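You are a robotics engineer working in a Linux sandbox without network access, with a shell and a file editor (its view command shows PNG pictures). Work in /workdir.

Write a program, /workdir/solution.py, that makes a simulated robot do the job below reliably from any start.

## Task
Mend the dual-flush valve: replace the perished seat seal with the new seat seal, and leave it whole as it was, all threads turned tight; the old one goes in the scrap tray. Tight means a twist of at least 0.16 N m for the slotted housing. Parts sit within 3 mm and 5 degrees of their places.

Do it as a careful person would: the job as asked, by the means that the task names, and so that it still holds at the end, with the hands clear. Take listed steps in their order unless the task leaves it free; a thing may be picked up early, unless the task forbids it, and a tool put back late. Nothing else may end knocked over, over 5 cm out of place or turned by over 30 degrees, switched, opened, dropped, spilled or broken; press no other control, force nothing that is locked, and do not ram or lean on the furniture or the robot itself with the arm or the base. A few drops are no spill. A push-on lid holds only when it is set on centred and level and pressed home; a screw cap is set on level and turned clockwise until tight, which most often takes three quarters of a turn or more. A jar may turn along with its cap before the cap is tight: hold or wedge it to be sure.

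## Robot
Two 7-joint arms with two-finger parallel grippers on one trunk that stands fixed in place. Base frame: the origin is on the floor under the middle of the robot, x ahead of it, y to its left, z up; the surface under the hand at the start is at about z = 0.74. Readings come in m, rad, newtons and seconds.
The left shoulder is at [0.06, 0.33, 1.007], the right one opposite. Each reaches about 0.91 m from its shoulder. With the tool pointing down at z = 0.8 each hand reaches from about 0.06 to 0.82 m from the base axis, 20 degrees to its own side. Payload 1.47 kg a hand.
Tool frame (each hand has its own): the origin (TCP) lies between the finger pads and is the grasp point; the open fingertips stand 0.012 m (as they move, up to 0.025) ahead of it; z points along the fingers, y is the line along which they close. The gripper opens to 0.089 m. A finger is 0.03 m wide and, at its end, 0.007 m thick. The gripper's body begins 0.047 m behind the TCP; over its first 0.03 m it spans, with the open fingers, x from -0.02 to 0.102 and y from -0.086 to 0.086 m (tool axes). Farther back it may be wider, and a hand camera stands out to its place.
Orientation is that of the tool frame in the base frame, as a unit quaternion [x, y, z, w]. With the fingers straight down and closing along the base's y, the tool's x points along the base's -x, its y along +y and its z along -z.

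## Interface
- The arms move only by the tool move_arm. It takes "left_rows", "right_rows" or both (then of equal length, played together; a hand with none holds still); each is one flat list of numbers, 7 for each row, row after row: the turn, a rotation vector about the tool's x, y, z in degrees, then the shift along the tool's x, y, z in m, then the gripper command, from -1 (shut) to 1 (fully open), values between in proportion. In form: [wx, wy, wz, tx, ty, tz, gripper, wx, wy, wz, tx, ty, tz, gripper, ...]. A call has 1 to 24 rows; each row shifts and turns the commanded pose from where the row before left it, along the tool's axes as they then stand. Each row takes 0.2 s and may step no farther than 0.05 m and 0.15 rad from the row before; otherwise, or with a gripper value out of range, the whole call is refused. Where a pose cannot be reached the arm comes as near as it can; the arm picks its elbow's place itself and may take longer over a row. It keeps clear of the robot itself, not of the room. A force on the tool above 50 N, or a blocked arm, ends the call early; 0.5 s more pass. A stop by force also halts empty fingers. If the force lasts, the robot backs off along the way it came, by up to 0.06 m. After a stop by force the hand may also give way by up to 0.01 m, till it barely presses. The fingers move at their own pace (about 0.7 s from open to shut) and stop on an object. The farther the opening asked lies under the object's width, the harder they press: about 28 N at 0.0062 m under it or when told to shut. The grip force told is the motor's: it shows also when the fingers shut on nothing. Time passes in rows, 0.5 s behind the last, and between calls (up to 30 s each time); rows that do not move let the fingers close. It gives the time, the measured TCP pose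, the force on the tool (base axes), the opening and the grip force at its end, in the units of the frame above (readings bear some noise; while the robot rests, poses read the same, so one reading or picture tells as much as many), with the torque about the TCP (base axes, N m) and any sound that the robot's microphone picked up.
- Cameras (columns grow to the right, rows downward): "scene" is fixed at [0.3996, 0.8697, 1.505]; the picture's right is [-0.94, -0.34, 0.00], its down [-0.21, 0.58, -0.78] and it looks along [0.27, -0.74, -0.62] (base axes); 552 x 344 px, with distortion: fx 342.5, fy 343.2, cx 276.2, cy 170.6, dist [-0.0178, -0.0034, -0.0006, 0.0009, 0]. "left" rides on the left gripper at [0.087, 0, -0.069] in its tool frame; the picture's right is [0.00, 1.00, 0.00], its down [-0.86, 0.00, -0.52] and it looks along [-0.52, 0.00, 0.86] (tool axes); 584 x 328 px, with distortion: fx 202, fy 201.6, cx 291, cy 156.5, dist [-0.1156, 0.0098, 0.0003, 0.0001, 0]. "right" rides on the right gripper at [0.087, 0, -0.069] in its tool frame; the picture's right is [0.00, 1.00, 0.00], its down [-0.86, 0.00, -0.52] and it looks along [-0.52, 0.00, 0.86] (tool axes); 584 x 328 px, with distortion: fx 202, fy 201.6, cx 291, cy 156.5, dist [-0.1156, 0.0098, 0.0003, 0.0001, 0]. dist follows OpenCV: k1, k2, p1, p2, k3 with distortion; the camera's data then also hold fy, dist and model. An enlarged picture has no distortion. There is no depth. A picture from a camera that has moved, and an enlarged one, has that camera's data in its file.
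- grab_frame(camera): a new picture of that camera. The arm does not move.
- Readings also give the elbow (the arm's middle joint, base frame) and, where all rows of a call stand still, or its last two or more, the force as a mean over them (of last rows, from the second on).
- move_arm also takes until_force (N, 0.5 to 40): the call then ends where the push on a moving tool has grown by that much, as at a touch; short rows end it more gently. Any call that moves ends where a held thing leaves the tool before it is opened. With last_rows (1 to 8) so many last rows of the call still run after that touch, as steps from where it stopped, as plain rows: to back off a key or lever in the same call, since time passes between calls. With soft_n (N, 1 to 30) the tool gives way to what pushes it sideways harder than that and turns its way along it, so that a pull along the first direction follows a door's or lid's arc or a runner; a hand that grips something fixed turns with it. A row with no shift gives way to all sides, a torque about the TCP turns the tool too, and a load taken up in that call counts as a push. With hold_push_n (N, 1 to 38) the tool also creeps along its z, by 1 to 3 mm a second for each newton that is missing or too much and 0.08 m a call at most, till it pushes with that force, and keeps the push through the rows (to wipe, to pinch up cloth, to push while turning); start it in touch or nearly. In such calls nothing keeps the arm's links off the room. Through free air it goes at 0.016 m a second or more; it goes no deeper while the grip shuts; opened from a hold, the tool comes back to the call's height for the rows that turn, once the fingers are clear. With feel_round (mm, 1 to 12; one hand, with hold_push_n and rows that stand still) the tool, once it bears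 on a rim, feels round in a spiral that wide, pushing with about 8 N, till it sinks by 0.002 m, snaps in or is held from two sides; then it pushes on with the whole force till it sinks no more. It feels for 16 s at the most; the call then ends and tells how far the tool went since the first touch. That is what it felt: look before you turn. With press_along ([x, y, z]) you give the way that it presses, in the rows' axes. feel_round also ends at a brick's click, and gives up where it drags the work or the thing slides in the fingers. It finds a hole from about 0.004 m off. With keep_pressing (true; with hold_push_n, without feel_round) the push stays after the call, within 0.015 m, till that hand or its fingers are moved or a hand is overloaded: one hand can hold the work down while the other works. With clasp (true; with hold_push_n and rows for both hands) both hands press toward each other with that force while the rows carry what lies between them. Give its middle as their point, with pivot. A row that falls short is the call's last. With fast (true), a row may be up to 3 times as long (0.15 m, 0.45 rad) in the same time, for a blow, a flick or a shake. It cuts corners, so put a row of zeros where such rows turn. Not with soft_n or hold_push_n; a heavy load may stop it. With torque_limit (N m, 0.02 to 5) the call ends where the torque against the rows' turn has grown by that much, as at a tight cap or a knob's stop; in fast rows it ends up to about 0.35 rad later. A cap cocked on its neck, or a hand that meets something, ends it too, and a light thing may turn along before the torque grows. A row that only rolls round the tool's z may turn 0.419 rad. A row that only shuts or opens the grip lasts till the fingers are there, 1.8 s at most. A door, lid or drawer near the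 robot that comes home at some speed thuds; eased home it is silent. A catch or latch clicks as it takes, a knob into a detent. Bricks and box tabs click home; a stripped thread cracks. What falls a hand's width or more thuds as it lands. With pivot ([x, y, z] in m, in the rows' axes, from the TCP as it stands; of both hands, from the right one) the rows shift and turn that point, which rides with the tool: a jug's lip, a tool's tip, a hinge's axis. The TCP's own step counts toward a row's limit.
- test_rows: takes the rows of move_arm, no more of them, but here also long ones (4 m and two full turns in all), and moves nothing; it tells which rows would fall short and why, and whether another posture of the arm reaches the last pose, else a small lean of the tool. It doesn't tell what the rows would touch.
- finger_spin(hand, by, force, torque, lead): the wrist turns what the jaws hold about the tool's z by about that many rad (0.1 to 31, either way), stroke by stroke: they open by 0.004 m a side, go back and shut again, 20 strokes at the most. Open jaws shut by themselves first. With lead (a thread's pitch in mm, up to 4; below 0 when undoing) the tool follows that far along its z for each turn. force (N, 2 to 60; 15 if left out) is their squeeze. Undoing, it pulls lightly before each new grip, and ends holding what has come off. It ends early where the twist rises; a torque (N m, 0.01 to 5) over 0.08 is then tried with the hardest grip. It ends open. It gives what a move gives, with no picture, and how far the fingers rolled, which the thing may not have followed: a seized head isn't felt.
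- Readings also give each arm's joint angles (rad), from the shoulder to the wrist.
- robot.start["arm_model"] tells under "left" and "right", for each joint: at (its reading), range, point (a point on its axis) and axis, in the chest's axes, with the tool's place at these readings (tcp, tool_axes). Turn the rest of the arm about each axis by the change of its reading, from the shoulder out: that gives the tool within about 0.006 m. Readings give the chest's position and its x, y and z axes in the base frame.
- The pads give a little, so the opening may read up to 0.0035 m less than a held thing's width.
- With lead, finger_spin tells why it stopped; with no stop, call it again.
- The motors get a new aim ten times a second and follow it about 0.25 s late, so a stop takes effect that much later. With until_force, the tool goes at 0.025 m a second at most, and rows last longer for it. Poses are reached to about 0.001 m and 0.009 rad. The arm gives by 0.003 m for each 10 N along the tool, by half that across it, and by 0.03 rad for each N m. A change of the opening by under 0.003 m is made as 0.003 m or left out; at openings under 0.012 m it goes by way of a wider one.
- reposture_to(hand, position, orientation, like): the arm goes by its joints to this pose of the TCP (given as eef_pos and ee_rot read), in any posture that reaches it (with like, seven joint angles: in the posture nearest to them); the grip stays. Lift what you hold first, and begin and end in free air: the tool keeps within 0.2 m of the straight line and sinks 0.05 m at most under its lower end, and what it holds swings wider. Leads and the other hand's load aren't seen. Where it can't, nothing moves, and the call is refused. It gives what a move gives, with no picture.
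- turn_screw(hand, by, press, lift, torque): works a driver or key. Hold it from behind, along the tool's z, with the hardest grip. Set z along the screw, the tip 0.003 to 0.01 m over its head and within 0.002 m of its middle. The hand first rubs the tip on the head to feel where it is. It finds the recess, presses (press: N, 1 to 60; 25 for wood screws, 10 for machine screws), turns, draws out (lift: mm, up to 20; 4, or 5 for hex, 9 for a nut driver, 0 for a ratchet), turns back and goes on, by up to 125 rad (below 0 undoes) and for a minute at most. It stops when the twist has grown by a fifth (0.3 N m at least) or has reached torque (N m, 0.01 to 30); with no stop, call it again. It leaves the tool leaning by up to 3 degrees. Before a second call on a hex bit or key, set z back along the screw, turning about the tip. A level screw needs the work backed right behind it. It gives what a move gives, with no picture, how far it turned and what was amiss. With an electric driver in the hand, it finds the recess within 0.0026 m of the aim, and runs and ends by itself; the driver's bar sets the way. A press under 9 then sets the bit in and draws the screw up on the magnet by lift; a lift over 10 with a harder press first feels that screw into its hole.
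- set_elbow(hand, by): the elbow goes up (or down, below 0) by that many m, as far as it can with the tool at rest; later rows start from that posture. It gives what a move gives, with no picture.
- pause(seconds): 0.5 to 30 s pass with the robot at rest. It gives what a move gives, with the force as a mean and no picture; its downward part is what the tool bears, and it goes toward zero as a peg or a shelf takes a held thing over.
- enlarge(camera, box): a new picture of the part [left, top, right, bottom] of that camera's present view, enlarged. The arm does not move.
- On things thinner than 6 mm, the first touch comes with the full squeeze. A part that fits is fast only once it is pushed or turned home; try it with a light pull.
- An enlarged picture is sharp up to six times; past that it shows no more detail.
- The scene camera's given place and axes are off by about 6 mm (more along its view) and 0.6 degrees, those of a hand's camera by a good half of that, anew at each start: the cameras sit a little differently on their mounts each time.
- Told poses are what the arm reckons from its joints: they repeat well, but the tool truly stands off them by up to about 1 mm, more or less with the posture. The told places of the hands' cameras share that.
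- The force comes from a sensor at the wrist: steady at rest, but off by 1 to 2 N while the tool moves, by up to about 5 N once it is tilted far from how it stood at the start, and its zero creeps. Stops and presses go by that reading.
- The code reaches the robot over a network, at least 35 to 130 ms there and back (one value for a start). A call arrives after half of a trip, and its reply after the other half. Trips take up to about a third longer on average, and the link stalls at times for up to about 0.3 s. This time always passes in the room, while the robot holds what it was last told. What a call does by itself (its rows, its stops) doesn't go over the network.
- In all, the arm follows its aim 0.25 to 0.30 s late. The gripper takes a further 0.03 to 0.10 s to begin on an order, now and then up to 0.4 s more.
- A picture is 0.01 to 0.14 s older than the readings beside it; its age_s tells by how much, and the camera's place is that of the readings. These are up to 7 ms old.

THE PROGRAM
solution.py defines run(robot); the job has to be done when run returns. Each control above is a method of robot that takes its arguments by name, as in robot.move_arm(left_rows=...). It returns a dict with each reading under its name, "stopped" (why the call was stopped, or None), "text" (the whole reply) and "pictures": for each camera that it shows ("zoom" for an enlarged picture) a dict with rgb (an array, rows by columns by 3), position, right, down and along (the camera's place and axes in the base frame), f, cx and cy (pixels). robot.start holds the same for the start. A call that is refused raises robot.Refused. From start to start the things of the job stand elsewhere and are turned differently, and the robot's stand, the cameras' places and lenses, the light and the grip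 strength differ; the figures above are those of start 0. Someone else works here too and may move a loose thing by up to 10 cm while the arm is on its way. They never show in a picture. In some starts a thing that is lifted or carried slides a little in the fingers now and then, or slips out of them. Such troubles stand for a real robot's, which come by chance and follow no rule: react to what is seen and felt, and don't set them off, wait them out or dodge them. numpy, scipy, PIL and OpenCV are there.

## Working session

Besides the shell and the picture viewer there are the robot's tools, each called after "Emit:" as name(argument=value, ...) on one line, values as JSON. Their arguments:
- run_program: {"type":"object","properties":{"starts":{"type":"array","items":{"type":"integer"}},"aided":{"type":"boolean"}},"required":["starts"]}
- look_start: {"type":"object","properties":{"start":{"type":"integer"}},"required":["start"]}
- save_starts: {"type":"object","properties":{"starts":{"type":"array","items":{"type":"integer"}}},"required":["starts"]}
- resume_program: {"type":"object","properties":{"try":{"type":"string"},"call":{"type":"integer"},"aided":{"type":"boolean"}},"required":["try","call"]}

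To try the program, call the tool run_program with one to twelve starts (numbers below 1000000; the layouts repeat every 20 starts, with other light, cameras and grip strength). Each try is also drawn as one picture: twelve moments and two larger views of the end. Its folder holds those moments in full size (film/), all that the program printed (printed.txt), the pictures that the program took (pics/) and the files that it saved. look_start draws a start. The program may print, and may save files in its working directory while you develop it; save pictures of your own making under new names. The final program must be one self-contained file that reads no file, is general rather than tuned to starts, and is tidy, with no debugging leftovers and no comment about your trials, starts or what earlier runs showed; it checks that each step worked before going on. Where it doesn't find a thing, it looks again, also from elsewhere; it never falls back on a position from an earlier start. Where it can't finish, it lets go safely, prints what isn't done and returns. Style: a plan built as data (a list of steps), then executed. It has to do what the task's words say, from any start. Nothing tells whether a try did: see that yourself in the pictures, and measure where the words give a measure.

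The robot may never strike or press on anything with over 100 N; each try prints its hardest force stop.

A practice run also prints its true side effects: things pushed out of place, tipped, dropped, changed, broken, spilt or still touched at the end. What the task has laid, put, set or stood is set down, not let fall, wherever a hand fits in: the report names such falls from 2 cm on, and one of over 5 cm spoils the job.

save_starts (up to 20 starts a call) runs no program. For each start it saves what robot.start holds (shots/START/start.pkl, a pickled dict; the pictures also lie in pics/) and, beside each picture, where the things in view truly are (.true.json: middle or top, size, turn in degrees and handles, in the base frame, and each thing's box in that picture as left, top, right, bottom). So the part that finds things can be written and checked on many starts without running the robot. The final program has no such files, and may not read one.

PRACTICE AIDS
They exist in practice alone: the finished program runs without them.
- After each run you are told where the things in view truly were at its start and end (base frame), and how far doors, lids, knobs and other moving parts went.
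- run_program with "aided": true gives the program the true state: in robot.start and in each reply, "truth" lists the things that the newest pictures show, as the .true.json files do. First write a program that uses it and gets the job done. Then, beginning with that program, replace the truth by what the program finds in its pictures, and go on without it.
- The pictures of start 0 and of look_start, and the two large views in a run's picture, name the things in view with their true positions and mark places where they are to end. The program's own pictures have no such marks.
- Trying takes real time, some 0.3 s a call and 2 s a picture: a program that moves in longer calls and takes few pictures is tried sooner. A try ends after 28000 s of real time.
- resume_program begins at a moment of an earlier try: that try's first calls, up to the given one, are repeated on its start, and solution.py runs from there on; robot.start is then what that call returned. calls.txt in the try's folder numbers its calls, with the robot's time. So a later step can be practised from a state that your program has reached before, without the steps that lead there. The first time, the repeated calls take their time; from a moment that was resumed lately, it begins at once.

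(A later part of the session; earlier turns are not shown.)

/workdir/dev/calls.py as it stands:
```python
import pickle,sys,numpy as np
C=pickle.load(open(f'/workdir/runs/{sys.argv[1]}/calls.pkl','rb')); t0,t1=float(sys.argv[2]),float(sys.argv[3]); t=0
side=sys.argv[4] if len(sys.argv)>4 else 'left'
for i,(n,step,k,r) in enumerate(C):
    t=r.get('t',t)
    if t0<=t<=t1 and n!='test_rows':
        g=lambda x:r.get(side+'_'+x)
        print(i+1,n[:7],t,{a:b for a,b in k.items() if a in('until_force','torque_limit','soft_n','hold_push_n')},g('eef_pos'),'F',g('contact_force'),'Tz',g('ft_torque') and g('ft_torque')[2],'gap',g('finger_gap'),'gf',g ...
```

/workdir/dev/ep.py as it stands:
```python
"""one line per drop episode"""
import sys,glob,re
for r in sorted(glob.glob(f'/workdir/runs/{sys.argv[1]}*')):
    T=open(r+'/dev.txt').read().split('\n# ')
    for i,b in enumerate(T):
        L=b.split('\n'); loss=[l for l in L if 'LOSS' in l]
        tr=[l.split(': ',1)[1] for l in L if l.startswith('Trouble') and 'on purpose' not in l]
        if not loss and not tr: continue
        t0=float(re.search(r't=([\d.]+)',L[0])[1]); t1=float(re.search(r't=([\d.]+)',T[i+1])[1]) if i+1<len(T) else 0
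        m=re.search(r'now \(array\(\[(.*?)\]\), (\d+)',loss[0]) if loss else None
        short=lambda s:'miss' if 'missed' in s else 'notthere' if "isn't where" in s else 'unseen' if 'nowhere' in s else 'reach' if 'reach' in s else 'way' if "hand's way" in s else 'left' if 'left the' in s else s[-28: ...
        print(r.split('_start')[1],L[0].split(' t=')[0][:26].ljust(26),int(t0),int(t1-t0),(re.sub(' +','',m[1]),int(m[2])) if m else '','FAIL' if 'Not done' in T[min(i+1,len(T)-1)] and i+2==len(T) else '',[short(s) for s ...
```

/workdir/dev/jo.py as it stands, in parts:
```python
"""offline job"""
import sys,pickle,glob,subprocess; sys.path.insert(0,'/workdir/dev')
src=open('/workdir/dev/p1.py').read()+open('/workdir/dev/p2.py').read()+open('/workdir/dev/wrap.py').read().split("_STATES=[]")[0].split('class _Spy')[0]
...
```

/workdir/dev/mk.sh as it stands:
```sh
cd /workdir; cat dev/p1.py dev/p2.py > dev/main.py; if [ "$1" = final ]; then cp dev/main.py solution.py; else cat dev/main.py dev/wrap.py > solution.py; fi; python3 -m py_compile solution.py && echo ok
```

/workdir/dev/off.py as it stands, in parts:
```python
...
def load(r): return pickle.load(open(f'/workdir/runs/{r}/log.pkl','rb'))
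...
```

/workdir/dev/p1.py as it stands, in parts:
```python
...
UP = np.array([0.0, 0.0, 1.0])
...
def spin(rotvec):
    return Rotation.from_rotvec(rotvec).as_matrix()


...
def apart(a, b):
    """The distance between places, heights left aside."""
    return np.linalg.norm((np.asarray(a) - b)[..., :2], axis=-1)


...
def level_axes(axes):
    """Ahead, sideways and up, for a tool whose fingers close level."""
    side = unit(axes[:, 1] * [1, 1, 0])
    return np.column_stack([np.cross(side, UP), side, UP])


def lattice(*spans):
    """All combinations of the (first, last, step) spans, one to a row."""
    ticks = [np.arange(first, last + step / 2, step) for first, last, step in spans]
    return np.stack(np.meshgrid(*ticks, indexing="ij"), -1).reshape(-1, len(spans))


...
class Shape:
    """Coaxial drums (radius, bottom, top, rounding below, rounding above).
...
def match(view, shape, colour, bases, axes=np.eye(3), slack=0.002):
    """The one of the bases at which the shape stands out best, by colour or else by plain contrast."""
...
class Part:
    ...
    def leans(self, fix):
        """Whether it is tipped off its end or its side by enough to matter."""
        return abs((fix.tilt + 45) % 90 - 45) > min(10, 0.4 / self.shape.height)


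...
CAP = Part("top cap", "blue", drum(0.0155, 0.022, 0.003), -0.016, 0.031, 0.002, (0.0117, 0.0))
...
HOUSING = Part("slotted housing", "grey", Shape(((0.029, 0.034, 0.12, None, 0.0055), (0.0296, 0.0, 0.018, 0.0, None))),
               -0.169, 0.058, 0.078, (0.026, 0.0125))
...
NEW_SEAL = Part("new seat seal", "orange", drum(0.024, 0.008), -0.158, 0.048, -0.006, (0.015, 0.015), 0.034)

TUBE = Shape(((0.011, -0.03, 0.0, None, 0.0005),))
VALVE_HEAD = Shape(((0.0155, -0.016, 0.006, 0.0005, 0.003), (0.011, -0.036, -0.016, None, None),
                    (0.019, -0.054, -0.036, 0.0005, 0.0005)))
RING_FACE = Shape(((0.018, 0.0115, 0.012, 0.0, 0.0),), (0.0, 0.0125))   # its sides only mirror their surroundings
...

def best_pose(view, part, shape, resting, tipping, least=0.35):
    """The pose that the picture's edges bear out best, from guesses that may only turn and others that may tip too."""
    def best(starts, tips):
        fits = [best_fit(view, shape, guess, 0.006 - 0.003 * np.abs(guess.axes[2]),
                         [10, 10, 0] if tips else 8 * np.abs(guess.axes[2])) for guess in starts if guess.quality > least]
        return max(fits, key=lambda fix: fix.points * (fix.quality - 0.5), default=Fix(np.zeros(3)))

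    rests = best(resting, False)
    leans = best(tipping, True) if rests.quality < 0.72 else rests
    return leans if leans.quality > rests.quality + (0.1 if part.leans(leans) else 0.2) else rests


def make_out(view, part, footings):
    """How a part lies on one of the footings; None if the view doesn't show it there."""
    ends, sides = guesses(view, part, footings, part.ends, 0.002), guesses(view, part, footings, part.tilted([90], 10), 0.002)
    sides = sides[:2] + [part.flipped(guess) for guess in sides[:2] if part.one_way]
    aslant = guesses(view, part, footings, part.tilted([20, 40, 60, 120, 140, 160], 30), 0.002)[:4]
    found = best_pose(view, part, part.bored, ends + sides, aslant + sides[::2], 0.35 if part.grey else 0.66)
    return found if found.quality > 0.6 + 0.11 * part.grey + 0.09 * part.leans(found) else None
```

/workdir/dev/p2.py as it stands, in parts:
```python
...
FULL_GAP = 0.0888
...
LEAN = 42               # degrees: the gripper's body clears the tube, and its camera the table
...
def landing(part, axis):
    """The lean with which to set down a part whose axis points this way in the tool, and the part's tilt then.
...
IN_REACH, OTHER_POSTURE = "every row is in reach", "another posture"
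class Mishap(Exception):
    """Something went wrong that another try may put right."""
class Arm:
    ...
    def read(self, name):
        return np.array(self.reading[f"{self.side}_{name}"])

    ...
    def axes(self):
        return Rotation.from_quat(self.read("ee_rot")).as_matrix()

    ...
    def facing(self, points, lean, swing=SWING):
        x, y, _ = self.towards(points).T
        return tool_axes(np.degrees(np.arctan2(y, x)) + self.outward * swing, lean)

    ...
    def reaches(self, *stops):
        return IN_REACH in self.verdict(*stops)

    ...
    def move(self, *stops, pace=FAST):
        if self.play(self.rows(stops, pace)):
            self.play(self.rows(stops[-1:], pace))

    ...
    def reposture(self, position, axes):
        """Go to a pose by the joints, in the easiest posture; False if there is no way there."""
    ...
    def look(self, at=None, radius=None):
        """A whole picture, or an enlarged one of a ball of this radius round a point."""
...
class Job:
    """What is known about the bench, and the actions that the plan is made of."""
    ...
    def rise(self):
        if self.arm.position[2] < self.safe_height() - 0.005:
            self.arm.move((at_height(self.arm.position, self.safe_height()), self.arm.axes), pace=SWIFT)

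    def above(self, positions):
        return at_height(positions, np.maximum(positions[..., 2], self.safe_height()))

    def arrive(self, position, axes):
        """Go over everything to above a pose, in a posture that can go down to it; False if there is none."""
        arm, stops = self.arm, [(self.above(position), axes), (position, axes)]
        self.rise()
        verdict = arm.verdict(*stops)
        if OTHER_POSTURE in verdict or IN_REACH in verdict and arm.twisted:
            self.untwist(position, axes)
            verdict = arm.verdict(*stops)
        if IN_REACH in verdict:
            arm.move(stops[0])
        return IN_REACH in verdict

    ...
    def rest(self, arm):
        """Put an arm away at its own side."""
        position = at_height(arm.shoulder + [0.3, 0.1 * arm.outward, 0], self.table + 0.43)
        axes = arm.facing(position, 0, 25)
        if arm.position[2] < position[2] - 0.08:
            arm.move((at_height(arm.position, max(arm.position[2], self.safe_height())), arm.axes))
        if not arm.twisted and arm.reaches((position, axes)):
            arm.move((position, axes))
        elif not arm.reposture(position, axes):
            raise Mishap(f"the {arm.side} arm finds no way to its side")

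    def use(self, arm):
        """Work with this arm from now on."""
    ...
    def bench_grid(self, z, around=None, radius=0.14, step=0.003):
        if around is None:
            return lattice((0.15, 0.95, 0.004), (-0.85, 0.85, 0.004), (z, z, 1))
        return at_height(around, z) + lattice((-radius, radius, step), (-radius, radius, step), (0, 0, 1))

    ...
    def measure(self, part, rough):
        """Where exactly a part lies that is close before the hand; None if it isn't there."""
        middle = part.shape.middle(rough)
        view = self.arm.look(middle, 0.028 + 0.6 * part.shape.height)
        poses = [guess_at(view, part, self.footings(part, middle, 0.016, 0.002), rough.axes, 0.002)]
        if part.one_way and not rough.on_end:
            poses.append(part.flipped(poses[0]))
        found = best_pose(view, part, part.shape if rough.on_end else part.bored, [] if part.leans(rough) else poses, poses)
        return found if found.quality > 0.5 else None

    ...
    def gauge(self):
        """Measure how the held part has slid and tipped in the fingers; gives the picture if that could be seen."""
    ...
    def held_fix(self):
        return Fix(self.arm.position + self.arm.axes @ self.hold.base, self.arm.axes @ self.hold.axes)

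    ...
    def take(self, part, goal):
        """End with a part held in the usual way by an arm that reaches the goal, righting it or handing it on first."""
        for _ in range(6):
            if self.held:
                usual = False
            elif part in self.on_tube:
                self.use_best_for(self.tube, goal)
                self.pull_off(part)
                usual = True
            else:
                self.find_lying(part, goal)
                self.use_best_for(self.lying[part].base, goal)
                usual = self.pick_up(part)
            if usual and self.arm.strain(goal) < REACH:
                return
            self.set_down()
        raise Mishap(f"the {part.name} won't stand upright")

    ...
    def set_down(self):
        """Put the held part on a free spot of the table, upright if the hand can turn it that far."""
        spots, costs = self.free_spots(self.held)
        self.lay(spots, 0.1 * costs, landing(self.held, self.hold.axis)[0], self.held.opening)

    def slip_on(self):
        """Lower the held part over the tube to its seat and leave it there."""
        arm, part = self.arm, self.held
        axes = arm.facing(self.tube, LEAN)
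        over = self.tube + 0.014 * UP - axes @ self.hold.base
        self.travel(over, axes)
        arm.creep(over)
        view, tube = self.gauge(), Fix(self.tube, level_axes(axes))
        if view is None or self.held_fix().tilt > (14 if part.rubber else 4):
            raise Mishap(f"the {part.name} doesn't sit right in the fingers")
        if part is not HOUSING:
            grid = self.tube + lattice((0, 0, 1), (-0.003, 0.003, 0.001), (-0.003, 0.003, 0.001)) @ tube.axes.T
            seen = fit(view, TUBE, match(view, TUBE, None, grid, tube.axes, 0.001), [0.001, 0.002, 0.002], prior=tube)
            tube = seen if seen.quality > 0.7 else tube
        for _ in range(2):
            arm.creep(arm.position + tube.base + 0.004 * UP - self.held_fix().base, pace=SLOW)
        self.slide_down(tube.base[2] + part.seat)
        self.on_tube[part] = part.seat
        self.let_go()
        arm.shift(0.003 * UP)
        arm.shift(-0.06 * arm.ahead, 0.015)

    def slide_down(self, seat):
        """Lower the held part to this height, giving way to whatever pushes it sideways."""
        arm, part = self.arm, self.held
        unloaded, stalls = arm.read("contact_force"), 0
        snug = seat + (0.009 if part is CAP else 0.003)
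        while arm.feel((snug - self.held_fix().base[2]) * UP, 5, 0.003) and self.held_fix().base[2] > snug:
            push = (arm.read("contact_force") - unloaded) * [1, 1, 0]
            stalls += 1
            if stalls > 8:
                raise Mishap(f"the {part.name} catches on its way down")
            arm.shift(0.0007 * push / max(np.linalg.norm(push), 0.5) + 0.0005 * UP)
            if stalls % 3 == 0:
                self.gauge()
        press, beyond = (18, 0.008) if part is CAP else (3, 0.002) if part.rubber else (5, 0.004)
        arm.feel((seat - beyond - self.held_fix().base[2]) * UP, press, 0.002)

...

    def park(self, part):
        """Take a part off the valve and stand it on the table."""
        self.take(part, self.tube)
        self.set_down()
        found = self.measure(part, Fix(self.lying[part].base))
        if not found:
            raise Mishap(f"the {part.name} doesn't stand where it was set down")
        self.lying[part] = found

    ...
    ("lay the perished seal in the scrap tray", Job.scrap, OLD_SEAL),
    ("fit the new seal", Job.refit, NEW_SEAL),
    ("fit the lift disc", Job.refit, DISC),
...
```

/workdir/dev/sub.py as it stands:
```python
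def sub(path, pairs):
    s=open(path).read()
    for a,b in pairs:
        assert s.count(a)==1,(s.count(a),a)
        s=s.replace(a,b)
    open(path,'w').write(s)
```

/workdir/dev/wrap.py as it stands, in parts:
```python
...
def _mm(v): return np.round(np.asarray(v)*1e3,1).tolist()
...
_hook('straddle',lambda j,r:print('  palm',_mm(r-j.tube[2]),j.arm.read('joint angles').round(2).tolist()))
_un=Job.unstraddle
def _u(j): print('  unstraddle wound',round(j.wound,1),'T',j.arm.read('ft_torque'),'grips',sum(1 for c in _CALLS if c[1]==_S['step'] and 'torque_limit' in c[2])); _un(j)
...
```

```bash
cd /workdir && python3 - <<'EOF'
import pickle
for r,t0,t1,side in(('032_start42',0,760,'right'),('032_start46',0,240,'right')):
    C=pickle.load(open(f'runs/{r}/calls.pkl','rb')); t=0; last=None; ls=None
    for n,step,k,rep in C:
        t=rep.get('t',t)
        if t0<=t<=t1 and side+'_joint angles' in rep:
            j=[round(x,1) for x in rep[side+'_joint angles']]
            if step!=ls or n=='reposture_to': print(t,step[:22],n,rep[side+'_eef_pos'],j,rep[side+'_elbow'])
            ls=step
s=pickle.load(open('shots/0/start.pkl','rb'))
print([j['range'] for j in s['arm_model']['right']['joints']] if 'joints' in s['arm_model']['right'] else s['arm_model']['right']['range'])
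EOF
sed -n '/# fit the housing/,/# screw/p' runs/032_start42/dev.txt | cut -c1-200; python3 dev/calls.py 032_start42 520 575 right | cut -c1-150
```

```text
3.1 find the valve, the ne move_arm [0.3615, -0.1503, 1.1914] [1.1, -0.4, -0.4, 1.7, -0.2, 1.8, -2.4] [0.0499, -0.3971, 1.297]
20.7 take off the top cap move_arm [0.5609, -0.0493, 1.0448] [1.0, -0.1, -0.5, 2.2, -0.7, 0.4, -2.3] [0.092, -0.3238, 1.3031]
50.0 take off the stop coll move_arm [0.4261, -0.0412, 1.0448] [1.0, -0.5, -0.2, 2.5, -0.8, 0.5, -2.2] [0.0211, -0.408, 1.292]
82.2 unscrew the housing move_arm [0.5042, -0.2202, 1.0455] [0.5, -0.5, -0.2, 2.5, -0.8, 0.5, -2.2] [-0.0159, -0.389, 1.2892]
137.0 take off the housing move_arm [0.5314, -0.0559, 1.0448] [0.8, -0.2, -0.2, 2.3, -0.7, 0.4, -2.3] [0.067, -0.3379, 1.3039]
172.9 take off the ballast r move_arm [0.247, 0.057, 1.0453] [1.1, -0.6, 0.1, 2.7, -0.5, 0.4, -2.4] [0.0031, -0.44, 1.2777]
205.2 take off the float move_arm [0.4447, 0.058, 1.045] [0.6, -0.2, 0.2, 2.3, -0.5, 0.3, -2.4] [0.053, -0.3219, 1.304]
242.2 take off the lift disc move_arm [0.4071, 0.2776, 1.0462] [0.6, 0.4, 0.5, 1.7, -0.8, 0.6, -2.3] [0.166, -0.2209, 1.263]
278.8 lay the perished seal  move_arm [0.5046, -0.4759, 1.0457] [-0.4, -0.5, 0.1, 2.5, -0.5, 0.4, -2.4] [-0.0159, -0.298, 1.293]
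320.7 fit the new seal move_arm [0.5527, -0.3479, 1.0467] [-0.4, -0.2, 0.3, 2.1, 0.0, 1.0, -3.0] [0.065, -0.3129, 1.3039]
371.3 fit the lift disc move_arm [0.3589, -0.4291, 1.1695] [-0.5, -0.5, 0.1, 1.9, 0.1, 1.7, -2.8] [-0.0149, -0.278, 1.2901]
420.4 fit the float move_arm [0.545, -0.0536, 1.046] [-0.1, -0.2, 0.6, 2.3, -0.4, 0.4, -2.4] [0.0571, -0.2991, 1.303]
464.5 fit the ballast ring move_arm [0.5453, -0.052, 1.0455] [0.3, -0.1, 0.2, 2.2, -0.6, 0.4, -2.3] [0.0679, -0.3151, 1.3041]
505.1 fit the housing move_arm [0.5446, -0.0536, 1.0453] [0.5, -0.1, 0.1, 2.2, -0.6, 0.4, -2.3] [0.0711, -0.321, 1.3039]
644.4 screw the housing tigh move_arm [0.561, -0.0486, 0.9421] [0.4, 0.4, 0.1, 1.6, -0.0, 1.1, -2.8] [0.198, -0.2599, 1.2609]
695.3 fit the stop collar move_arm [0.5308, -0.0547, 1.0448] [0.5, -0.2, 0.1, 2.3, -0.6, 0.4, -2.3] [0.059, -0.3251, 1.3052]
735.7 press on the top cap move_arm [0.546, -0.0521, 1.0458] [0.6, -0.1, -0.0, 2.2, -0.6, 0.4, -2.3] [0.074, -0.322, 1.3041]
3.1 find the valve, the ne move_arm [0.4023, -0.4582, 1.1879] [-1.3, -0.4, 0.7, 1.7, 0.3, 1.8, 2.5] [0.0712, -0.241, 1.291]
9.1 find the valve, the ne reposture_to [0.3596, -0.4303, 1.1704] [0.9, -0.7, -0.7, 1.9, -0.4, 1.9, -2.2] [-0.0221, -0.478, 1.2521]
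20.5 take off the top cap move_arm [0.563, -0.3236, 1.0448] [1.0, -0.5, -0.9, 2.4, -1.2, 0.7, -1.9] [0.039, -0.4459, 1.2798]
50.1 take off the stop coll move_arm [0.5039, -0.1611, 1.0457] [1.2, -0.6, -0.7, 2.5, -1.2, 0.7, -2.0] [0.0511, -0.4619, 1.274]
81.2 unscrew the housing move_arm [0.4443, -0.0629, 1.0458] [1.4, -0.6, -0.6, 2.5, -1.1, 0.7, -2.0] [0.068, -0.4549, 1.2769]
133.6 take off the housing move_arm [0.5332, -0.3184, 1.0459] [1.2, -0.7, -0.9, 2.4, -1.3, 0.9, -1.9] [0.0301, -0.5011, 1.2491]
168.0 take off the ballast r move_arm [0.3618, -0.608, 1.0454] [0.5, -1.1, -0.8, 2.6, -1.4, 1.2, -1.8] [-0.1399, -0.4721, 1.176]
201.9 take off the float move_arm [0.4645, 0.0592, 1.0465] [1.9, -0.2, -1.0, 2.2, -0.9, 0.5, -2.1] [0.114, -0.3549, 1.2988]
237.8 take off the lift disc move_arm [0.29, -0.7762, 1.0446] [0.4, -1.0, -1.1, 2.3, -1.5, 1.2, -1.9] [-0.1314, -0.4559, 1.1969]
[[-3.05433, 3.05433], [-2.02458, 2.05949], [-3.05433, 3.05433], [-0.05236, 3.15905], [-3.05433, 3.05433], [-1.65806, 3.10669], [-3.05433, 3.05433]]
# fit the housing t=503.8 call=324
  spot slotted h t=507.4 q=0.98 tilt=0.0 err=[1.0, 0.6, 0.4] T=0 yaw=-39.0
  exam slotted h t=507.4 NONE true=([0.289, 0.101, 0.8], 0) seen=True
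  spot slotted h t=507.4 q=0.83 tilt=90.0 err=[29.2, 3.7, -30.0] T=0 yaw=-39.0 ax=-120
  exam slotted h t=507.4 q=0.74 tilt=0.0 err=[0.4, -1.0, 0.2] T=0 yaw=-39.0
  choose right pick at [-0.32  0.14] d 0.48 lean 42 swing 16 room 108.7 cost 0.0 spent 1
  near slotted h t=521.5 q=0.74 tilt=0.0 err=[0.6, -0.9, -0.5] T=0 yaw=-39.0
  hand slotted h t=530.4 q=0.76 tilt=0.2 err=[-0.5, 0.2, 0.7] T=0 yaw=-39.0
     slide [0.3, 0.2, 1.2] gap 0.0576 gf 28.0
  hand slotted h t=537.7 q=0.86 tilt=1.8 err=[0.2, -0.6, 1.1] T=2 yaw=-70.0
     slide [2.8, -0.1, -2.0] gap 0.0576 gf 27.5
  hand slotted h t=555.8 q=0.82 tilt=1.7 err=[0.1, 0.5, 0.7] T=2 yaw=-70.0
     slide [2.6, 0.4, -2.0] gap 0.0576 gf 27.6
  hand slotted h t=564.3 q=0.86 tilt=1.0 err=[0.3, 0.0, 0.9] T=1 yaw=-70.0
     slide [1.3, -0.2, -2.0] gap 0.0576 gf 27.5
Trouble while trying to fit the housing: the slotted housing catches on its way down
  LOSS slotted housing t 572.6 hand at [0.002 0.    0.089] now (array([0.   , 0.   , 0.148]), 1) True
  hand slotted h t=578.0 q=0.85 tilt=0.2 err=[-0.2, -0.2, 1.4] T=1 yaw=-70.0
     slide [0.2, -0.1, -2.0] gap 0.0576 gf 26.8
  choose right lay at [-0.22  0.18] d 0.57 lean 42 swing 16 room 97.5 cost 0.028 spent 1
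  spot slotted h t=598.3 q=0.94 tilt=0.0 err=[2.2, 1.5, 0.4] T=0 yaw=-43.0
  exam slotted h t=598.3 q=0.90 tilt=0.0 err=[2.7, 0.7, -0.7] T=0 yaw=-43.0
  choose right pick at [-0.22  0.18] d 0.58 lean 42 swing 16 room 98.3 cost 0.0 spent 1
  near slotted h t=607.5 q=0.76 tilt=0.0 err=[0.7, 0.2, 0.7] T=0 yaw=-43.0
  hand slotted h t=616.2 q=0.91 tilt=0.2 err=[-0.4, -0.2, 0.4] T=0 yaw=-43.0
     slide [-0.4, -0.2, 0.5] gap 0.0576 gf 28.0
  hand slotted h t=622.1 q=0.79 tilt=0.6 err=[1.0, 0.4, 1.1] T=1 yaw=-71.0
     slide [0.0, 0.2, 0.6] gap 0.0576 gf 27.4
  down 0.7 [-0.9 -0.6  0.4] stops 1
# screw the housing tight t=642.4 call=414
334 move_ar 521.5 {'until_force': 8} [0.2498, 0.0585, 0.8536] F [0.0, -1.4, 0.2] Tz 0.1 gap 0.0763 gf 0.1  
335 enlarge 521.5 {} None F None Tz None gap None gf None  
336 move_ar 524.7 {'until_force': 6} [0.2867, 0.0989, 0.8542] F [0.1, -1.5, 0.3] Tz 0.1 gap 0.0763 gf 0.1  
337 move_ar 525.7 {'until_force': 4} [0.2886, 0.0984, 0.8482] F [0.1, -1.2, 0.5] Tz 0.09 gap 0.0763 gf 0.0  
338 move_ar 526.8 {'until_force': 3} [0.2866, 0.0982, 0.8437] F [0.1, -1.4, 0.3] Tz 0.11 gap 0.0763 gf 0.0  
339 move_ar 528.5 {} [0.2866, 0.0981, 0.8437] F [0.0, -1.7, 0.0] Tz 0.11 gap 0.0576 gf 28.0  
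340 move_ar 530.4 {} [0.287, 0.098, 0.8737] F [0.5, -1.1, -0.3] Tz 0.1 gap 0.0576 gf 28.0  
341 enlarge 530.4 {} None F None Tz None gap None gf None  
342 move_ar 532.4 {} [0.2865, 0.0971, 1.1244] F [0.4, -1.2, -0.4] Tz 0.1 gap 0.0576 gf 27.3  
344 move_ar 535.7 {} [0.6057, -0.04, 1.1238] F [-0.8, -0.3, -0.7] Tz 0.0 gap 0.0576 gf 27.5  
345 move_ar 537.7 {'until_force': 6} [0.6061, -0.0394, 1.0963] F [-0.5, -0.3, -0.7] Tz 0.01 gap 0.0576 gf 27.5  
346 enlarge 537.7 {} None F None Tz None gap None gf None  
347 move_ar 539.2 {'until_force': 6} [0.6046, -0.0399, 1.0895] F [-0.6, -0.2, -0.6] Tz 0.0 gap 0.0576 gf 27.1  
348 move_ar 540.0 {'until_force': 6} [0.6046, -0.0411, 1.0896] F [-0.8, -0.4, -0.8] Tz 0.02 gap 0.0576 gf 27.8  
349 move_ar 545.4 {'until_force': 5} [0.6047, -0.0402, 1.0173] F [-1.1, -0.6, -0.5] Tz 0.02 gap 0.0576 gf 27.1  
350 move_ar 549.9 {'until_force': 5} [0.6054, -0.0405, 0.9701] F [0.3, -0.2, 0.3] Tz 0.0 gap 0.0576 gf 26.8 stopped in row 19 (right hand): the force 
351 move_ar 551.5 {} [0.6051, -0.0405, 0.9703] F [-0.4, -0.4, 0.0] Tz 0.0 gap 0.0576 gf 26.7  
352 move_ar 552.8 {'until_force': 5} [0.6068, -0.0406, 0.9688] F [1.0, 0.0, -0.3] Tz 0.02 gap 0.0576 gf 26.8 stopped in row 4 (right hand): the force 
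353 move_ar 553.7 {} [0.6059, -0.0405, 0.9697] F [0.0, -0.6, -0.2] Tz 0.01 gap 0.0576 gf 27.5  
354 move_ar 555.0 {'until_force': 5} [0.6072, -0.04, 0.9681] F [0.5, -0.5, 0.4] Tz 0.02 gap 0.0576 gf 26.7 stopped in row 4 (right hand): the force on
355 move_ar 555.8 {} [0.6069, -0.0405, 0.9689] F [-0.3, -0.2, 0.1] Tz 0.04 gap 0.0576 gf 27.6  
356 enlarge 555.8 {} None F None Tz None gap None gf None  
357 move_ar 559.4 {'until_force': 5} [0.6078, -0.0402, 0.937] F [-0.9, -0.9, 0.2] Tz 0.04 gap 0.0576 gf 27.5 stopped in row 14 (right hand): the force
358 move_ar 560.2 {} [0.6076, -0.0405, 0.937] F [-0.1, 1.0, -0.3] Tz 0.01 gap 0.0576 gf 27.3  
359 move_ar 561.4 {'until_force': 5} [0.6078, -0.0407, 0.9369] F [-0.7, 0.1, 0.6] Tz 0.0 gap 0.0576 gf 27.5 stopped in row 3 (right hand): the force o
360 move_ar 562.2 {} [0.6078, -0.0406, 0.9369] F [-0.3, -0.1, 0.6] Tz 0.0 gap 0.0576 gf 27.5  
361 move_ar 563.5 {'until_force': 5} [0.6079, -0.0406, 0.9367] F [-0.5, -0.3, 0.3] Tz 0.01 gap 0.0576 gf 27.3 stopped in row 3 (right hand): the force
362 move_ar 564.3 {} [0.6077, -0.0405, 0.937] F [-0.7, -0.2, -0.5] Tz 0.0 gap 0.0576 gf 27.5  
363 enlarge 564.3 {} None F None Tz None gap None gf None  
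364 move_ar 565.7 {'until_force': 5} [0.6082, -0.0404, 0.9366] F [-0.5, -0.4, 0.3] Tz 0.03 gap 0.0576 gf 27.0 stopped in row 3 (right hand): the force
365 move_ar 566.5 {} [0.6082, -0.0404, 0.9366] F [-0.6, -0.4, 0.3] Tz 0.03 gap 0.0576 gf 27.1  
366 move_ar 567.8 {'until_force': 5} [0.6077, -0.0404, 0.9355] F [-0.8, -0.6, -0.7] Tz 0.04 gap 0.0576 gf 27.5 stopped in row 3 (right hand): the forc
367 move_ar 568.6 {} [0.6083, -0.0405, 0.9369] F [-0.8, -0.3, -0.9] Tz 0.01 gap 0.0576 gf 26.8  
368 move_ar 569.9 {'until_force': 5} [0.608, -0.0401, 0.9354] F [-0.8, -0.5, -0.6] Tz 0.02 gap 0.0576 gf 27.6 stopped in row 3 (right hand): the force
369 grab_fr 569.9 {} None F None Tz None gap None gf None  
370 pause 572.6 {} [0.6081, -0.0399, 0.9356] F [-1.0, 0.0, -0.7] Tz -0.03 gap 0.0576 gf 26.8  
371 grab_fr 572.6 {} None F None Tz None gap None gf None  
372 pause 574.8 {} [0.6081, -0.0399, 0.9356] F [-0.9, -0.5, -0.6] Tz 0.02 gap 0.0576 gf 27.4  
```

```bash
cd /workdir && cat > /tmp/e1.py <<'EOF'
import sys; sys.path.insert(0,'/workdir/dev')
from sub import sub
sub('dev/p1.py',[('''    return leans if leans.quality > rests.quality + (0.1 if part.leans(leans) else 0.2) else rests
''','''    return leans if not resting or leans.quality > max(rests.quality + 0.1, 0.78) else rests
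'''),
('''    return found if found.quality > 0.6 + 0.11 * part.grey + 0.09 * part.leans(found) else None''','''    return found if found.quality > 0.6 else None'''),
('def best_pose(view, part, shape, resting','def best_pose(view, shape, resting'),
('best_pose(view, part, part.bored','best_pose(view, part.bored'),
('''TUBE = Shape(((0.011, -0.03, 0.0, None, 0.0005),))
''','''TUBE = Shape(((0.011, -0.03, 0.0, None, 0.0005),))
TUBE_MOUTH = Shape(TUBE.drums, (0.0, 0.009))
''')])
sub('dev/p2.py',[('best_pose(view, part, part.shape if','best_pose(view, part.shape if'),
('if OTHER_POSTURE in verdict or IN_REACH in verdict and arm.twisted:','if OTHER_POSTURE in verdict or IN_REACH in verdict and arm.twisted and not self.held:'),
('''        """Put an arm away at its own side."""''','''        """Put an arm away at its own side, untwisting it if that can be done."""'''),
('''        if not arm.twisted and arm.reaches((position, axes)):
            arm.move((position, axes))
        elif not arm.reposture(position, axes):
            raise Mishap(f"the {arm.side} arm finds no way to its side")
''','''        straight = arm.reaches((position, axes))
        if (arm.twisted or not straight) and arm.reposture(position, axes):
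            return
        for lean in (0, LEAN):
            if arm.reaches((position, arm.facing(position, lean, 25))):
                return arm.move((position, arm.facing(position, lean, 25)))
        raise Mishap(f"the {arm.side} arm finds no way to its side")
'''),
('''        if part is not HOUSING:
            grid = self.tube + lattice((0, 0, 1), (-0.003, 0.003, 0.001), (-0.003, 0.003, 0.001)) @ tube.axes.T
            seen = fit(view, TUBE, match(view, TUBE, None, grid, tube.axes, 0.001), [0.001, 0.002, 0.002], prior=tube)
            tube = seen if seen.quality > 0.7 else tube
''','''        if part is not HOUSING:
            grid = self.tube + lattice((0, 0, 1), (-0.01, 0.01, 0.001), (-0.003, 0.003, 0.001)) @ tube.axes.T
            seen = fit(view, TUBE, match(view, TUBE, None, grid, tube.axes, 0.001), [0.001, 0.004, 0.002], prior=tube)
            tube = seen if seen.quality > 0.7 else tube
        if apart(tube.base, self.tube) > 0.004:
            raise Mishap("the valve has shifted")
        if part.shape.height > 0.03:    # a tall part has to be plumb
            arm.move((arm.position, spin(np.cross(self.held_fix().axis, UP)) @ arm.axes))
'''),
('            if stalls > 8:','            if stalls > (1 if part.rubber else 8):'),
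('''    def park(self, part):''','''    def follow_valve(self):
        """Look down on the tube's mouth, and take note if the stand has shifted."""
        self.use(self.main)
        self.arm.opening = FULL_GAP
        if CAP not in self.on_tube and self.arrive(self.above(self.tube), self.arm.facing(self.tube, 0)):
            view, grid = self.arm.look(self.tube, 0.045), self.bench_grid(self.tube[2], self.tube, 0.03, 0.001)
            found = fit(view, TUBE_MOUTH, match(view, TUBE_MOUTH, None, grid, slack=0.001), [0.003, 0.003, 0])
            if found.quality > 0.7 and apart(found.base, self.tube) > 0.0025:
                self.plate.place.base += found.base - self.tube
                self.tube = found.base

    def park(self, part):'''),
('''        if self.held:
            if abs(landing(self.held, self.hold.axis)[0] - LEAN) < 20 and self.held_fix().tilt < 20:
                self.gauge()
            self.set_down()
            self.rise()
''','''        if self.held:
            if abs(landing(self.held, self.hold.axis)[0] - LEAN) < 20 and self.held_fix().tilt < 20:
                self.gauge()
            self.set_down()
            self.rise()
        if self.tube is not None:
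            self.follow_valve()
'''),
('''    ("fit the new seal", Job.refit, NEW_SEAL),''','''    ("see that the valve stands where it stood", Job.follow_valve),
    ("fit the new seal", Job.refit, NEW_SEAL),''')])
s=open('dev/wrap.py').read()
s=s.replace("_un=Job.unstraddle",'''_fit=fit
def fit(view,shape,guess,*a,**k):
    r=_fit(view,shape,guess,*a,**k)
    if (shape is TUBE or shape is TUBE_MOUTH) and 'repair stand' in _T:
        j=_S['job']; F=level_axes(j.arm.axes); print('  mouth' if shape is TUBE_MOUTH else '  tubeseen',f'g={guess.quality:.2f} q={r.quality:.2f}','shift',_mm(F.T@(r.base-j.tube)),'err',_mm(F.T@(r.base-[*_T['repair stand']['centre'][:2],0.979])))
    return r
_un=Job.unstraddle''')
open('dev/wrap.py','w').write(s)
EOF
python3 /tmp/e1.py && sh dev/mk.sh && cat > dev/x8.py <<'EOF'

# ---- look at the mouth before each step
_att2=attempt
def attempt(job,title,action,*parts):
    if job.tube is not None and CAP not in job.on_tube:
        _S['job']=job
        try: job.follow_valve()
        except Mishap as m: print('Trouble follow',m)
    return _att2(job,title,action,*parts)
EOF
cat dev/p1.py dev/p2.py dev/wrap.py dev/x8.py > solution.py
```

```text
ok
```

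Emit:
run_program(starts=[42,43,46,52,53,54,55,56], aided=true)

```text
start 42: the program ran to its end; ended at 847 s after 588 calls; force stops 0; side effects: none; picture: runs/033_start42/film.png
truly, at the start (base frame, m): new seat seal middle [0.599, 0.245, 0.76], turned -64.0 degrees; stop collar middle [0.61, -0.04, 0.934], turned -90.0 degrees; slotted housing middle [0.61, -0.04, 0.865], turned -90.0 degrees; top cap middle [0.61, -0.04, 0.974], turned -90.0 degrees; perished seat seal middle [0.61, -0.04, 0.825], turned -90.0 degrees; scrap top [0.649, -0.351, 0.744], turned -115.0 degrees
truly, at the end (base frame, m): new seat seal middle [0.61, -0.039, 0.825], turned -89.0 degrees; stop collar middle [0.61, -0.039, 0.934], turned -90.0 degrees; slotted housing middle [0.61, -0.04, 0.865], turned -66.0 degrees; top cap middle [0.61, -0.04, 0.974], turned -91.0 degrees; perished seat seal middle [0.639, -0.353, 0.748], turned -120.0 degrees; scrap top [0.649, -0.351, 0.744], turned -115.0 degrees
Trouble while trying to fit the lift disc: stopped in row 5 (right hand): the held thing left the tool; the commanded pose is now the measured one
Trouble while trying to fit the lift disc: stopped in row 11 (right hand): the held thing left the tool; the commanded pose is now the measured one
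Trouble while trying to fit the lift disc: the fingers missed the lift disc
The valve is mended.

start 43: the program ran to its end; ended at 899 s after 655 calls; force stops 0; side effects: none; picture: runs/033_start43/film.png
truly, at the start (base frame, m): new seat seal middle [0.609, 0.276, 0.76], turned -63.0 degrees; stop collar middle [0.61, -0.04, 0.934], turned -90.0 degrees; slotted housing middle [0.61, -0.04, 0.865], turned -90.0 degrees; top cap middle [0.61, -0.04, 0.974], turned -90.0 degrees; scrap top [0.659, -0.313, 0.744], turned -70.0 degrees
truly, at the end (base frame, m): new seat seal middle [0.61, -0.04, 0.825], turned -96.0 degrees; stop collar middle [0.61, -0.04, 0.934], turned -90.0 degrees; slotted housing middle [0.61, -0.04, 0.865], turned -66.0 degrees; top cap middle [0.61, -0.04, 0.974], turned -34.0 degrees; perished seat seal middle [0.651, -0.316, 0.748], turned -116.0 degrees; scrap top [0.66, -0.313, 0.744], turned -70.0 degrees
Trouble while trying to take off the top cap: stopped in row 5 (right hand): the held thing left the tool; the commanded pose is now the measured one
Trouble while trying to take off the top cap: the top cap isn't where it seemed to be
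The valve is mended.

start 46: the program ran to its end; ended at 861 s after 586 calls; force stops 0; side effects: none; picture: runs/033_start46/film.png
truly, at the start (base frame, m): new seat seal middle [0.654, -0.03, 0.76], turned -91.0 degrees; stop collar middle [0.61, -0.34, 0.934], turned -90.0 degrees; slotted housing middle [0.61, -0.34, 0.865], turned -90.0 degrees; top cap middle [0.61, -0.34, 0.974], turned -90.0 degrees; perished seat seal middle [0.61, -0.34, 0.825], turned -90.0 degrees; scrap top [0.592, -0.584, 0.744], turned -75.0 degrees
truly, at the end (base frame, m): new seat seal middle [0.61, -0.339, 0.825], turned -119.0 degrees; stop collar middle [0.61, -0.34, 0.934], turned -91.0 degrees; slotted housing middle [0.61, -0.34, 0.865], turned -70.0 degrees; top cap middle [0.61, -0.34, 0.974], turned -92.0 degrees; perished seat seal middle [0.585, -0.58, 0.748], turned -109.0 degrees; scrap top [0.593, -0.584, 0.744], turned -75.0 degrees
The valve is mended.

start 52: the program ran to its end; ended at 752 s after 525 calls; force stops 0; side effects: none; picture: runs/033_start52/film.png
truly, at the start (base frame, m): new seat seal middle [0.623, 0.573, 0.76], turned -108.0 degrees; stop collar middle [0.61, 0.26, 0.934], turned -90.0 degrees; slotted housing middle [0.61, 0.26, 0.865], turned -90.0 degrees; top cap middle [0.61, 0.26, 0.974], turned -90.0 degrees; scrap top [0.673, 0.003, 0.744], turned -80.0 degrees
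truly, at the end (base frame, m): half-flush float middle [0.61, 0.259, 0.865], turned -94.0 degrees; stop collar middle [0.609, 0.26, 0.934], turned -113.0 degrees; slotted housing middle [0.61, 0.26, 0.865], turned -65.0 degrees; top cap middle [0.61, 0.26, 0.974], turned -91.0 degrees; perished seat seal middle [0.667, 0.007, 0.748], turned -121.0 degrees; scrap top [0.674, 0.003, 0.744], turned -80.0 degrees
Trouble while trying to take off the stop collar: stopped in row 5 (left hand): the held thing left the tool; the commanded pose is now the measured one
The valve is mended.

start 53: the program ran to its end; ended at 753 s after 504 calls; force stops 0; side effects: none; picture: runs/033_start53/film.png
truly, at the start (base frame, m): new seat seal middle [0.723, 0.448, 0.76], turned -121.0 degrees; stop collar middle [0.71, 0.16, 0.934], turned -90.0 degrees; slotted housing middle [0.71, 0.16, 0.865], turned -90.0 degrees; top cap middle [0.71, 0.16, 0.974], turned -90.0 degrees; scrap top [0.703, -0.156, 0.744], turned -112.0 degrees
truly, at the end (base frame, m): new seat seal middle [0.709, 0.16, 0.825], turned -145.0 degrees; lift disc middle [0.71, 0.161, 0.837], turned -22.0 degrees; stop collar middle [0.711, 0.16, 0.934], turned -90.0 degrees; slotted housing middle [0.71, 0.16, 0.865], turned -72.0 degrees; top cap middle [0.71, 0.16, 0.974], turned -90.0 degrees; perished seat seal middle [0.695, -0.159, 0.748], turned -104.0 degrees; scrap top [0.703, -0.156, 0.744], turned -112.0 degrees
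Trouble while trying to fit the lift disc: the fingers missed the lift disc
The valve is mended.

start 54: the program ran to its end; ended at 821 s after 587 calls; force stops 0; side effects: none; picture: runs/033_start54/film.png
truly, at the start (base frame, m): new seat seal middle [0.597, 0.278, 0.76], turned -55.0 degrees; stop collar middle [0.61, -0.04, 0.934], turned -90.0 degrees; slotted housing middle [0.61, -0.04, 0.865], turned -90.0 degrees; top cap middle [0.61, -0.04, 0.974], turned -90.0 degrees; scrap top [0.653, -0.28, 0.744], turned -89.0 degrees
truly, at the end (base frame, m): new seat seal middle [0.61, -0.039, 0.825], turned -84.0 degrees; lift disc middle [0.432, -0.159, 0.748], turned -115.0 degrees; half-flush float middle [0.292, 0.08, 0.76], turned -57.0 degrees; ballast ring middle [0.411, 0.219, 0.746], turned -60.0 degrees; stop collar middle [0.47, 0.12, 0.749], turned -70.0 degrees; slotted housing middle [0.512, -0.478, 0.8], turned -119.0 degrees; top cap middle [0.431, -0.04, 0.751], turned -80.0 degrees; perished seat seal middle [0.645, -0.282, 0.748], turned -113.0 degrees; scrap top [0.653, -0.28, 0.744], turned -89.0 degrees
Trouble while trying to fit the lift disc: the lift disc catches on its way down
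Trouble while trying to fit the lift disc: the lift disc isn't where it seemed to be
Trouble while trying to fit the lift disc: the lift disc isn't where it seemed to be
Trouble while trying to fit the lift disc: the lift disc is nowhere to be seen
Trouble while trying to fit the lift disc: the lift disc isn't where it seemed to be
Trouble while trying to fit the lift disc: the lift disc isn't where it seemed to be
Trouble while trying to fit the lift disc: the lift disc isn't where it seemed to be
Not done: fit the lift disc; fit the float; fit the ballast ring; fit the housing; screw the housing tight; fit the stop collar; press on the top cap

start 55: the program ran to its end; ended at 841 s after 582 calls; force stops 0; side effects: none; picture: runs/033_start55/film.png
truly, at the start (base frame, m): new seat seal middle [0.664, 0.16, 0.76], turned -109.0 degrees; stop collar middle [0.66, -0.09, 0.934], turned -90.0 degrees; slotted housing middle [0.66, -0.09, 0.865], turned -90.0 degrees; top cap middle [0.66, -0.09, 0.974], turned -90.0 degrees; scrap top [0.686, -0.385, 0.744], turned -80.0 degrees
truly, at the end (base frame, m): new seat seal middle [0.66, -0.09, 0.825], turned -136.0 degrees; stop collar middle [0.66, -0.09, 0.934], turned -91.0 degrees; slotted housing middle [0.66, -0.09, 0.865], turned -75.0 degrees; top cap middle [0.66, -0.09, 0.974], turned -91.0 degrees; perished seat seal middle [0.678, -0.388, 0.748], turned -120.0 degrees; scrap top [0.687, -0.385, 0.744], turned -80.0 degrees
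Trouble while trying to take off the ballast ring: stopped in row 5 (right hand): the held thing left the tool; the commanded pose is now the measured one
Trouble while trying to fit the float: stopped in row 5 (right hand): the held thing left the tool; the commanded pose is now the measured one
The valve is mended.

start 56: the program ran to its end; ended at 835 s after 570 calls; force stops 0; side effects: none; picture: runs/033_start56/film.png
truly, at the start (base frame, m): new seat seal middle [0.613, 0.221, 0.76], turned -112.0 degrees; stop collar middle [0.61, -0.09, 0.934], turned -90.0 degrees; slotted housing middle [0.61, -0.09, 0.865], turned -90.0 degrees; top cap middle [0.61, -0.09, 0.974], turned -90.0 degrees; scrap top [0.605, -0.351, 0.744], turned -94.0 degrees
truly, at the end (base frame, m): new seat seal middle [0.61, -0.089, 0.825], turned -142.0 degrees; stop collar middle [0.61, -0.089, 0.934], turned -90.0 degrees; slotted housing middle [0.61, -0.09, 0.865], turned -69.0 degrees; top cap middle [0.61, -0.09, 0.974], turned -91.0 degrees; perished seat seal middle [0.591, -0.351, 0.748], turned -120.0 degrees; scrap top [0.604, -0.351, 0.744], turned -94.0 degrees
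Trouble while trying to fit the new seal: the new seat seal isn't down on its seat
Trouble while trying to fit the stop collar: stopped in row 5 (right hand): the held thing left the tool; the commanded pose is now the measured one
The valve is mended.
```

```bash
cd /workdir && python3 dev/ep.py 033; cat > dev/st.py <<'EOF'
import sys,glob,re,numpy as np
for tag in sys.argv[2:]:
  for r in sorted(glob.glob(f'/workdir/runs/{sys.argv[1]}*')):
    R=[]
    for l in open(r+'/dev.txt'):
        m=re.match(rf'  {tag} g=([-\d.]+) q=([\d.]+) shift (\[.*?\]) err (\[.*?\])',l)
        if m: R.append([float(m[1]),float(m[2]),*eval(m[3]),*eval(m[4])])
    R=np.array(R); print(tag,r[-7:],len(R),'g,q min',R[:,:2].min(0),'shift max',np.abs(R[:,2:5]).max(0),'err mean',R[:,5:].mean(0).round(1),'max',np.abs(R[:,5:]).max(0))
EOF
python3 dev/st.py 033 mouth tubeseen; sed -n '/# fit the lift disc/,$p' runs/033_start54/dev.txt | cut -c1-200 | head -50
```

```text
42 fit the lift disc          407 153 ('-0.299,0.376,0.008', 0)  ['left', 'left', 'miss']
43 take off the top cap       14 224 ('-0.128,0.119,0.015', 90)  ['left', 'notthere']
52 take off the stop collar   46 70 ('-0.103,0.178,0.009', 0)  ['left']
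53 fit the lift disc          380 79   ['miss']
54 fit the lift disc          406 408 ('-0.002,0.,0.225', 7) FAIL ['notthere', 'disc catches on its way down', 'notthere', 'notthere', 'unseen', 'notthere', 'notthere', 'notthere']
55 take off the ballast ring  180 73 ('-0.167,-0.392,0.005', 0)  ['left']
55 fit the float              473 120 ('-0.132,0.328,0.022', 90)  ['left']
56 fit the new seal           347 108   [" seal isn't down on its seat"]
56 fit the stop collar        722 70 ('-0.144,0.167,0.009', 0)  ['left']
mouth start42 20 g,q min [0.78 0.82] shift max [0.6 0.4 0. ] err mean [0.6 0.4 0.3] max [1.1 0.8 0.3]
mouth start43 19 g,q min [0.7  0.74] shift max [1.4 0.7 0. ] err mean [1.  0.6 1.2] max [2.4 1.4 1.2]
mouth start46 17 g,q min [0.7  0.67] shift max [1.2 0.3 0. ] err mean [ 0.4 -0.   0.4] max [0.7 0.3 0.4]
mouth start52 18 g,q min [0.72 0.73] shift max [0.5 0.3 0. ] err mean [-0.1 -0.8  0.1] max [0.4 1.  0.1]
# fit the lift disc t=406.8 call=274
  spot lift disc t=410.5 q=1.00 tilt=180.0 err=[-4.4, -2.4, 2.0] T=0 yaw=-54.0
  exam lift disc t=410.5 q=0.90 tilt=0.0 err=[1.9, -0.8, 2.2] T=0 yaw=-54.0
  choose right pick at [-0.24  0.38] d 0.73 lean 42 swing 16 room 42.5 cost 0.0 spent 1
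  near lift disc t=419.5 NONE true=([0.409, 0.375, 0.748], 0) seen=True
Trouble while trying to fit the lift disc: the lift disc isn't where it seemed to be
  mouth g=0.82 q=0.82 shift [-1.1, 0.2, -0.0] err [0.8, -0.5, 2.0]
  spot lift disc t=431.7 q=0.99 tilt=180.0 err=[-5.3, -1.0, 2.0] T=0 yaw=-55.0
  exam lift disc t=431.7 q=0.90 tilt=0.0 err=[2.0, -3.0, 2.1] T=0 yaw=-55.0
  choose left pick at [-0.19  0.42] d 0.36 lean 42 swing 16 room 50.3 cost 0.0 spent 2
  near lift disc t=446.5 q=0.91 tilt=0.0 err=[-0.7, -1.1, 0.7] T=0 yaw=-55.0
  hand lift disc t=454.1 q=0.89 tilt=0.1 err=[0.1, -0.5, 0.3] T=0 yaw=-55.0
     slide [0.1, 0.1, 0.4] gap 0.0314 gf 27.7
  hand lift disc t=462.5 q=0.89 tilt=0.4 err=[-1.2, -1.9, 0.2] T=0 yaw=-96.0
     slide [-0.0, 0.1, 0.6] gap 0.0314 gf 28.2
  tubeseen g=1.00 q=0.80 shift [-0.5, -1.8, -3.0] err [1.6, -1.4, -1.0]
  hand lift disc t=471.7 q=0.92 tilt=2.9 err=[-0.0, -1.9, -0.4] T=3 yaw=-96.0
     slide [-0.2, 0.0, 0.5] gap 0.0314 gf 27.9
  hand lift disc t=478.4 q=0.90 tilt=6.7 err=[-0.2, -1.5, -0.0] T=7 yaw=-96.0
     slide [-0.8, -0.1, 0.8] gap 0.0314 gf 27.4
Trouble while trying to fit the lift disc: the lift disc catches on its way down
  LOSS lift disc t 487.4 hand at [-0.004 -0.001  0.218] now (array([-0.002,  0.   ,  0.225]), 7) True
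  hand lift disc t=492.0 q=0.90 tilt=6.2 err=[0.1, -2.9, -0.4] T=7 yaw=-96.0
     slide [-0.2, -0.2, 0.7] gap 0.0314 gf 28.3
  choose left lay at [-0.19 -0.12] d 0.61 lean 45 swing 16 room 36.4 cost 0.022 spent 1
  mouth g=0.82 q=0.83 shift [-1.0, 0.3, -0.0] err [1.0, -0.4, 2.0]
  spot lift disc t=522.2 q=1.00 tilt=180.0 err=[0.1, -0.6, 2.0] T=0 yaw=-115.0
  exam lift disc t=522.2 q=0.70 tilt=180.0 err=[1.6, -0.1, 2.4] T=0 yaw=-115.0
  choose right pick at [-0.19 -0.12] d 0.4 lean 42 swing 16 room 56.5 cost 0.106 spent 1
  near lift disc t=532.9 NONE true=([0.432, -0.159, 0.748], 0) seen=True
Trouble while trying to fit the lift disc: the lift disc isn't where it seemed to be
  mouth g=0.77 q=0.80 shift [-1.0, 0.6, -0.0] err [1.0, -0.0, 2.0]
  spot lift disc t=543.3 q=1.00 tilt=180.0 err=[-0.4, -0.0, 2.0] T=0 yaw=-115.0
  exam lift disc t=543.3 q=0.70 tilt=180.0 err=[1.7, 1.7, 2.4] T=0 yaw=-115.0
  choose right pick at [-0.19 -0.11] d 0.4 lean 42 swing 37 room 36.5 cost 0.106 spent 2
  near lift disc t=553.4 NONE true=([0.432, -0.159, 0.748], 0) seen=True
Trouble while trying to fit the lift disc: the lift disc isn't where it seemed to be
  mouth g=0.76 q=0.82 shift [-1.1, 0.5, -0.0] err [0.9, -0.1, 2.0]
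  spot lift disc t=564.7 NONE true=([0.432, -0.159, 0.748], 0) seen=True
  spot lift disc t=566.5 q=0.59 tilt=90.0 err=[172.6, -50.3, 17.0] T=0 yaw=-115.0 ax=120
  exam lift disc t=566.5 NONE true=([0.432, -0.159, 0.748], 0) seen=True
  spot lift disc t=566.5 q=0.59 tilt=90.0 err=[183.8, -151.7, 17.0] T=0 yaw=-115.0 ax=-160
  exam lift disc t=566.5 NONE true=([0.432, -0.159, 0.748], 0) seen=True
  spot lift disc t=566.5 q=0.56 tilt=90.0 err=[280.2, -40.4, 17.0] T=0 yaw=-115.0 ax=40
  exam lift disc t=566.5 NONE true=([0.432, -0.159, 0.748], 0) seen=True
  spot lift disc t=566.5 q=0.55 tilt=90.0 err=[294.9, -137.4, 17.0] T=0 yaw=-115.0 ax=-20
  exam lift disc t=566.5 NONE true=([0.432, -0.159, 0.748], 0) seen=True
  spot lift disc t=576.3 NONE true=([0.432, -0.159, 0.748], 0) seen=True
  spot lift disc t=579.1 NONE true=([0.432, -0.159, 0.748], 0) seen=True
  spot lift disc t=584.2 NONE true=([0.432, -0.159, 0.748], 0) seen=FalseTraceback (most recent call last):
  File "/workdir/dev/st.py", line 8, in <module>
    R=np.array(R); print(tag,r[-7:],len(R),'g,q min',R[:,:2].min(0),'shift max',np.abs(R[:,2:5]).max(0),'err mean',R[:,5:].mean(0).round(1),'max',np.abs(R[:,5:]).max(0))
                                                     ~^^^^^^
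IndexError: too many indices for array: array is 1-dimensional, but 2 were indexed
```

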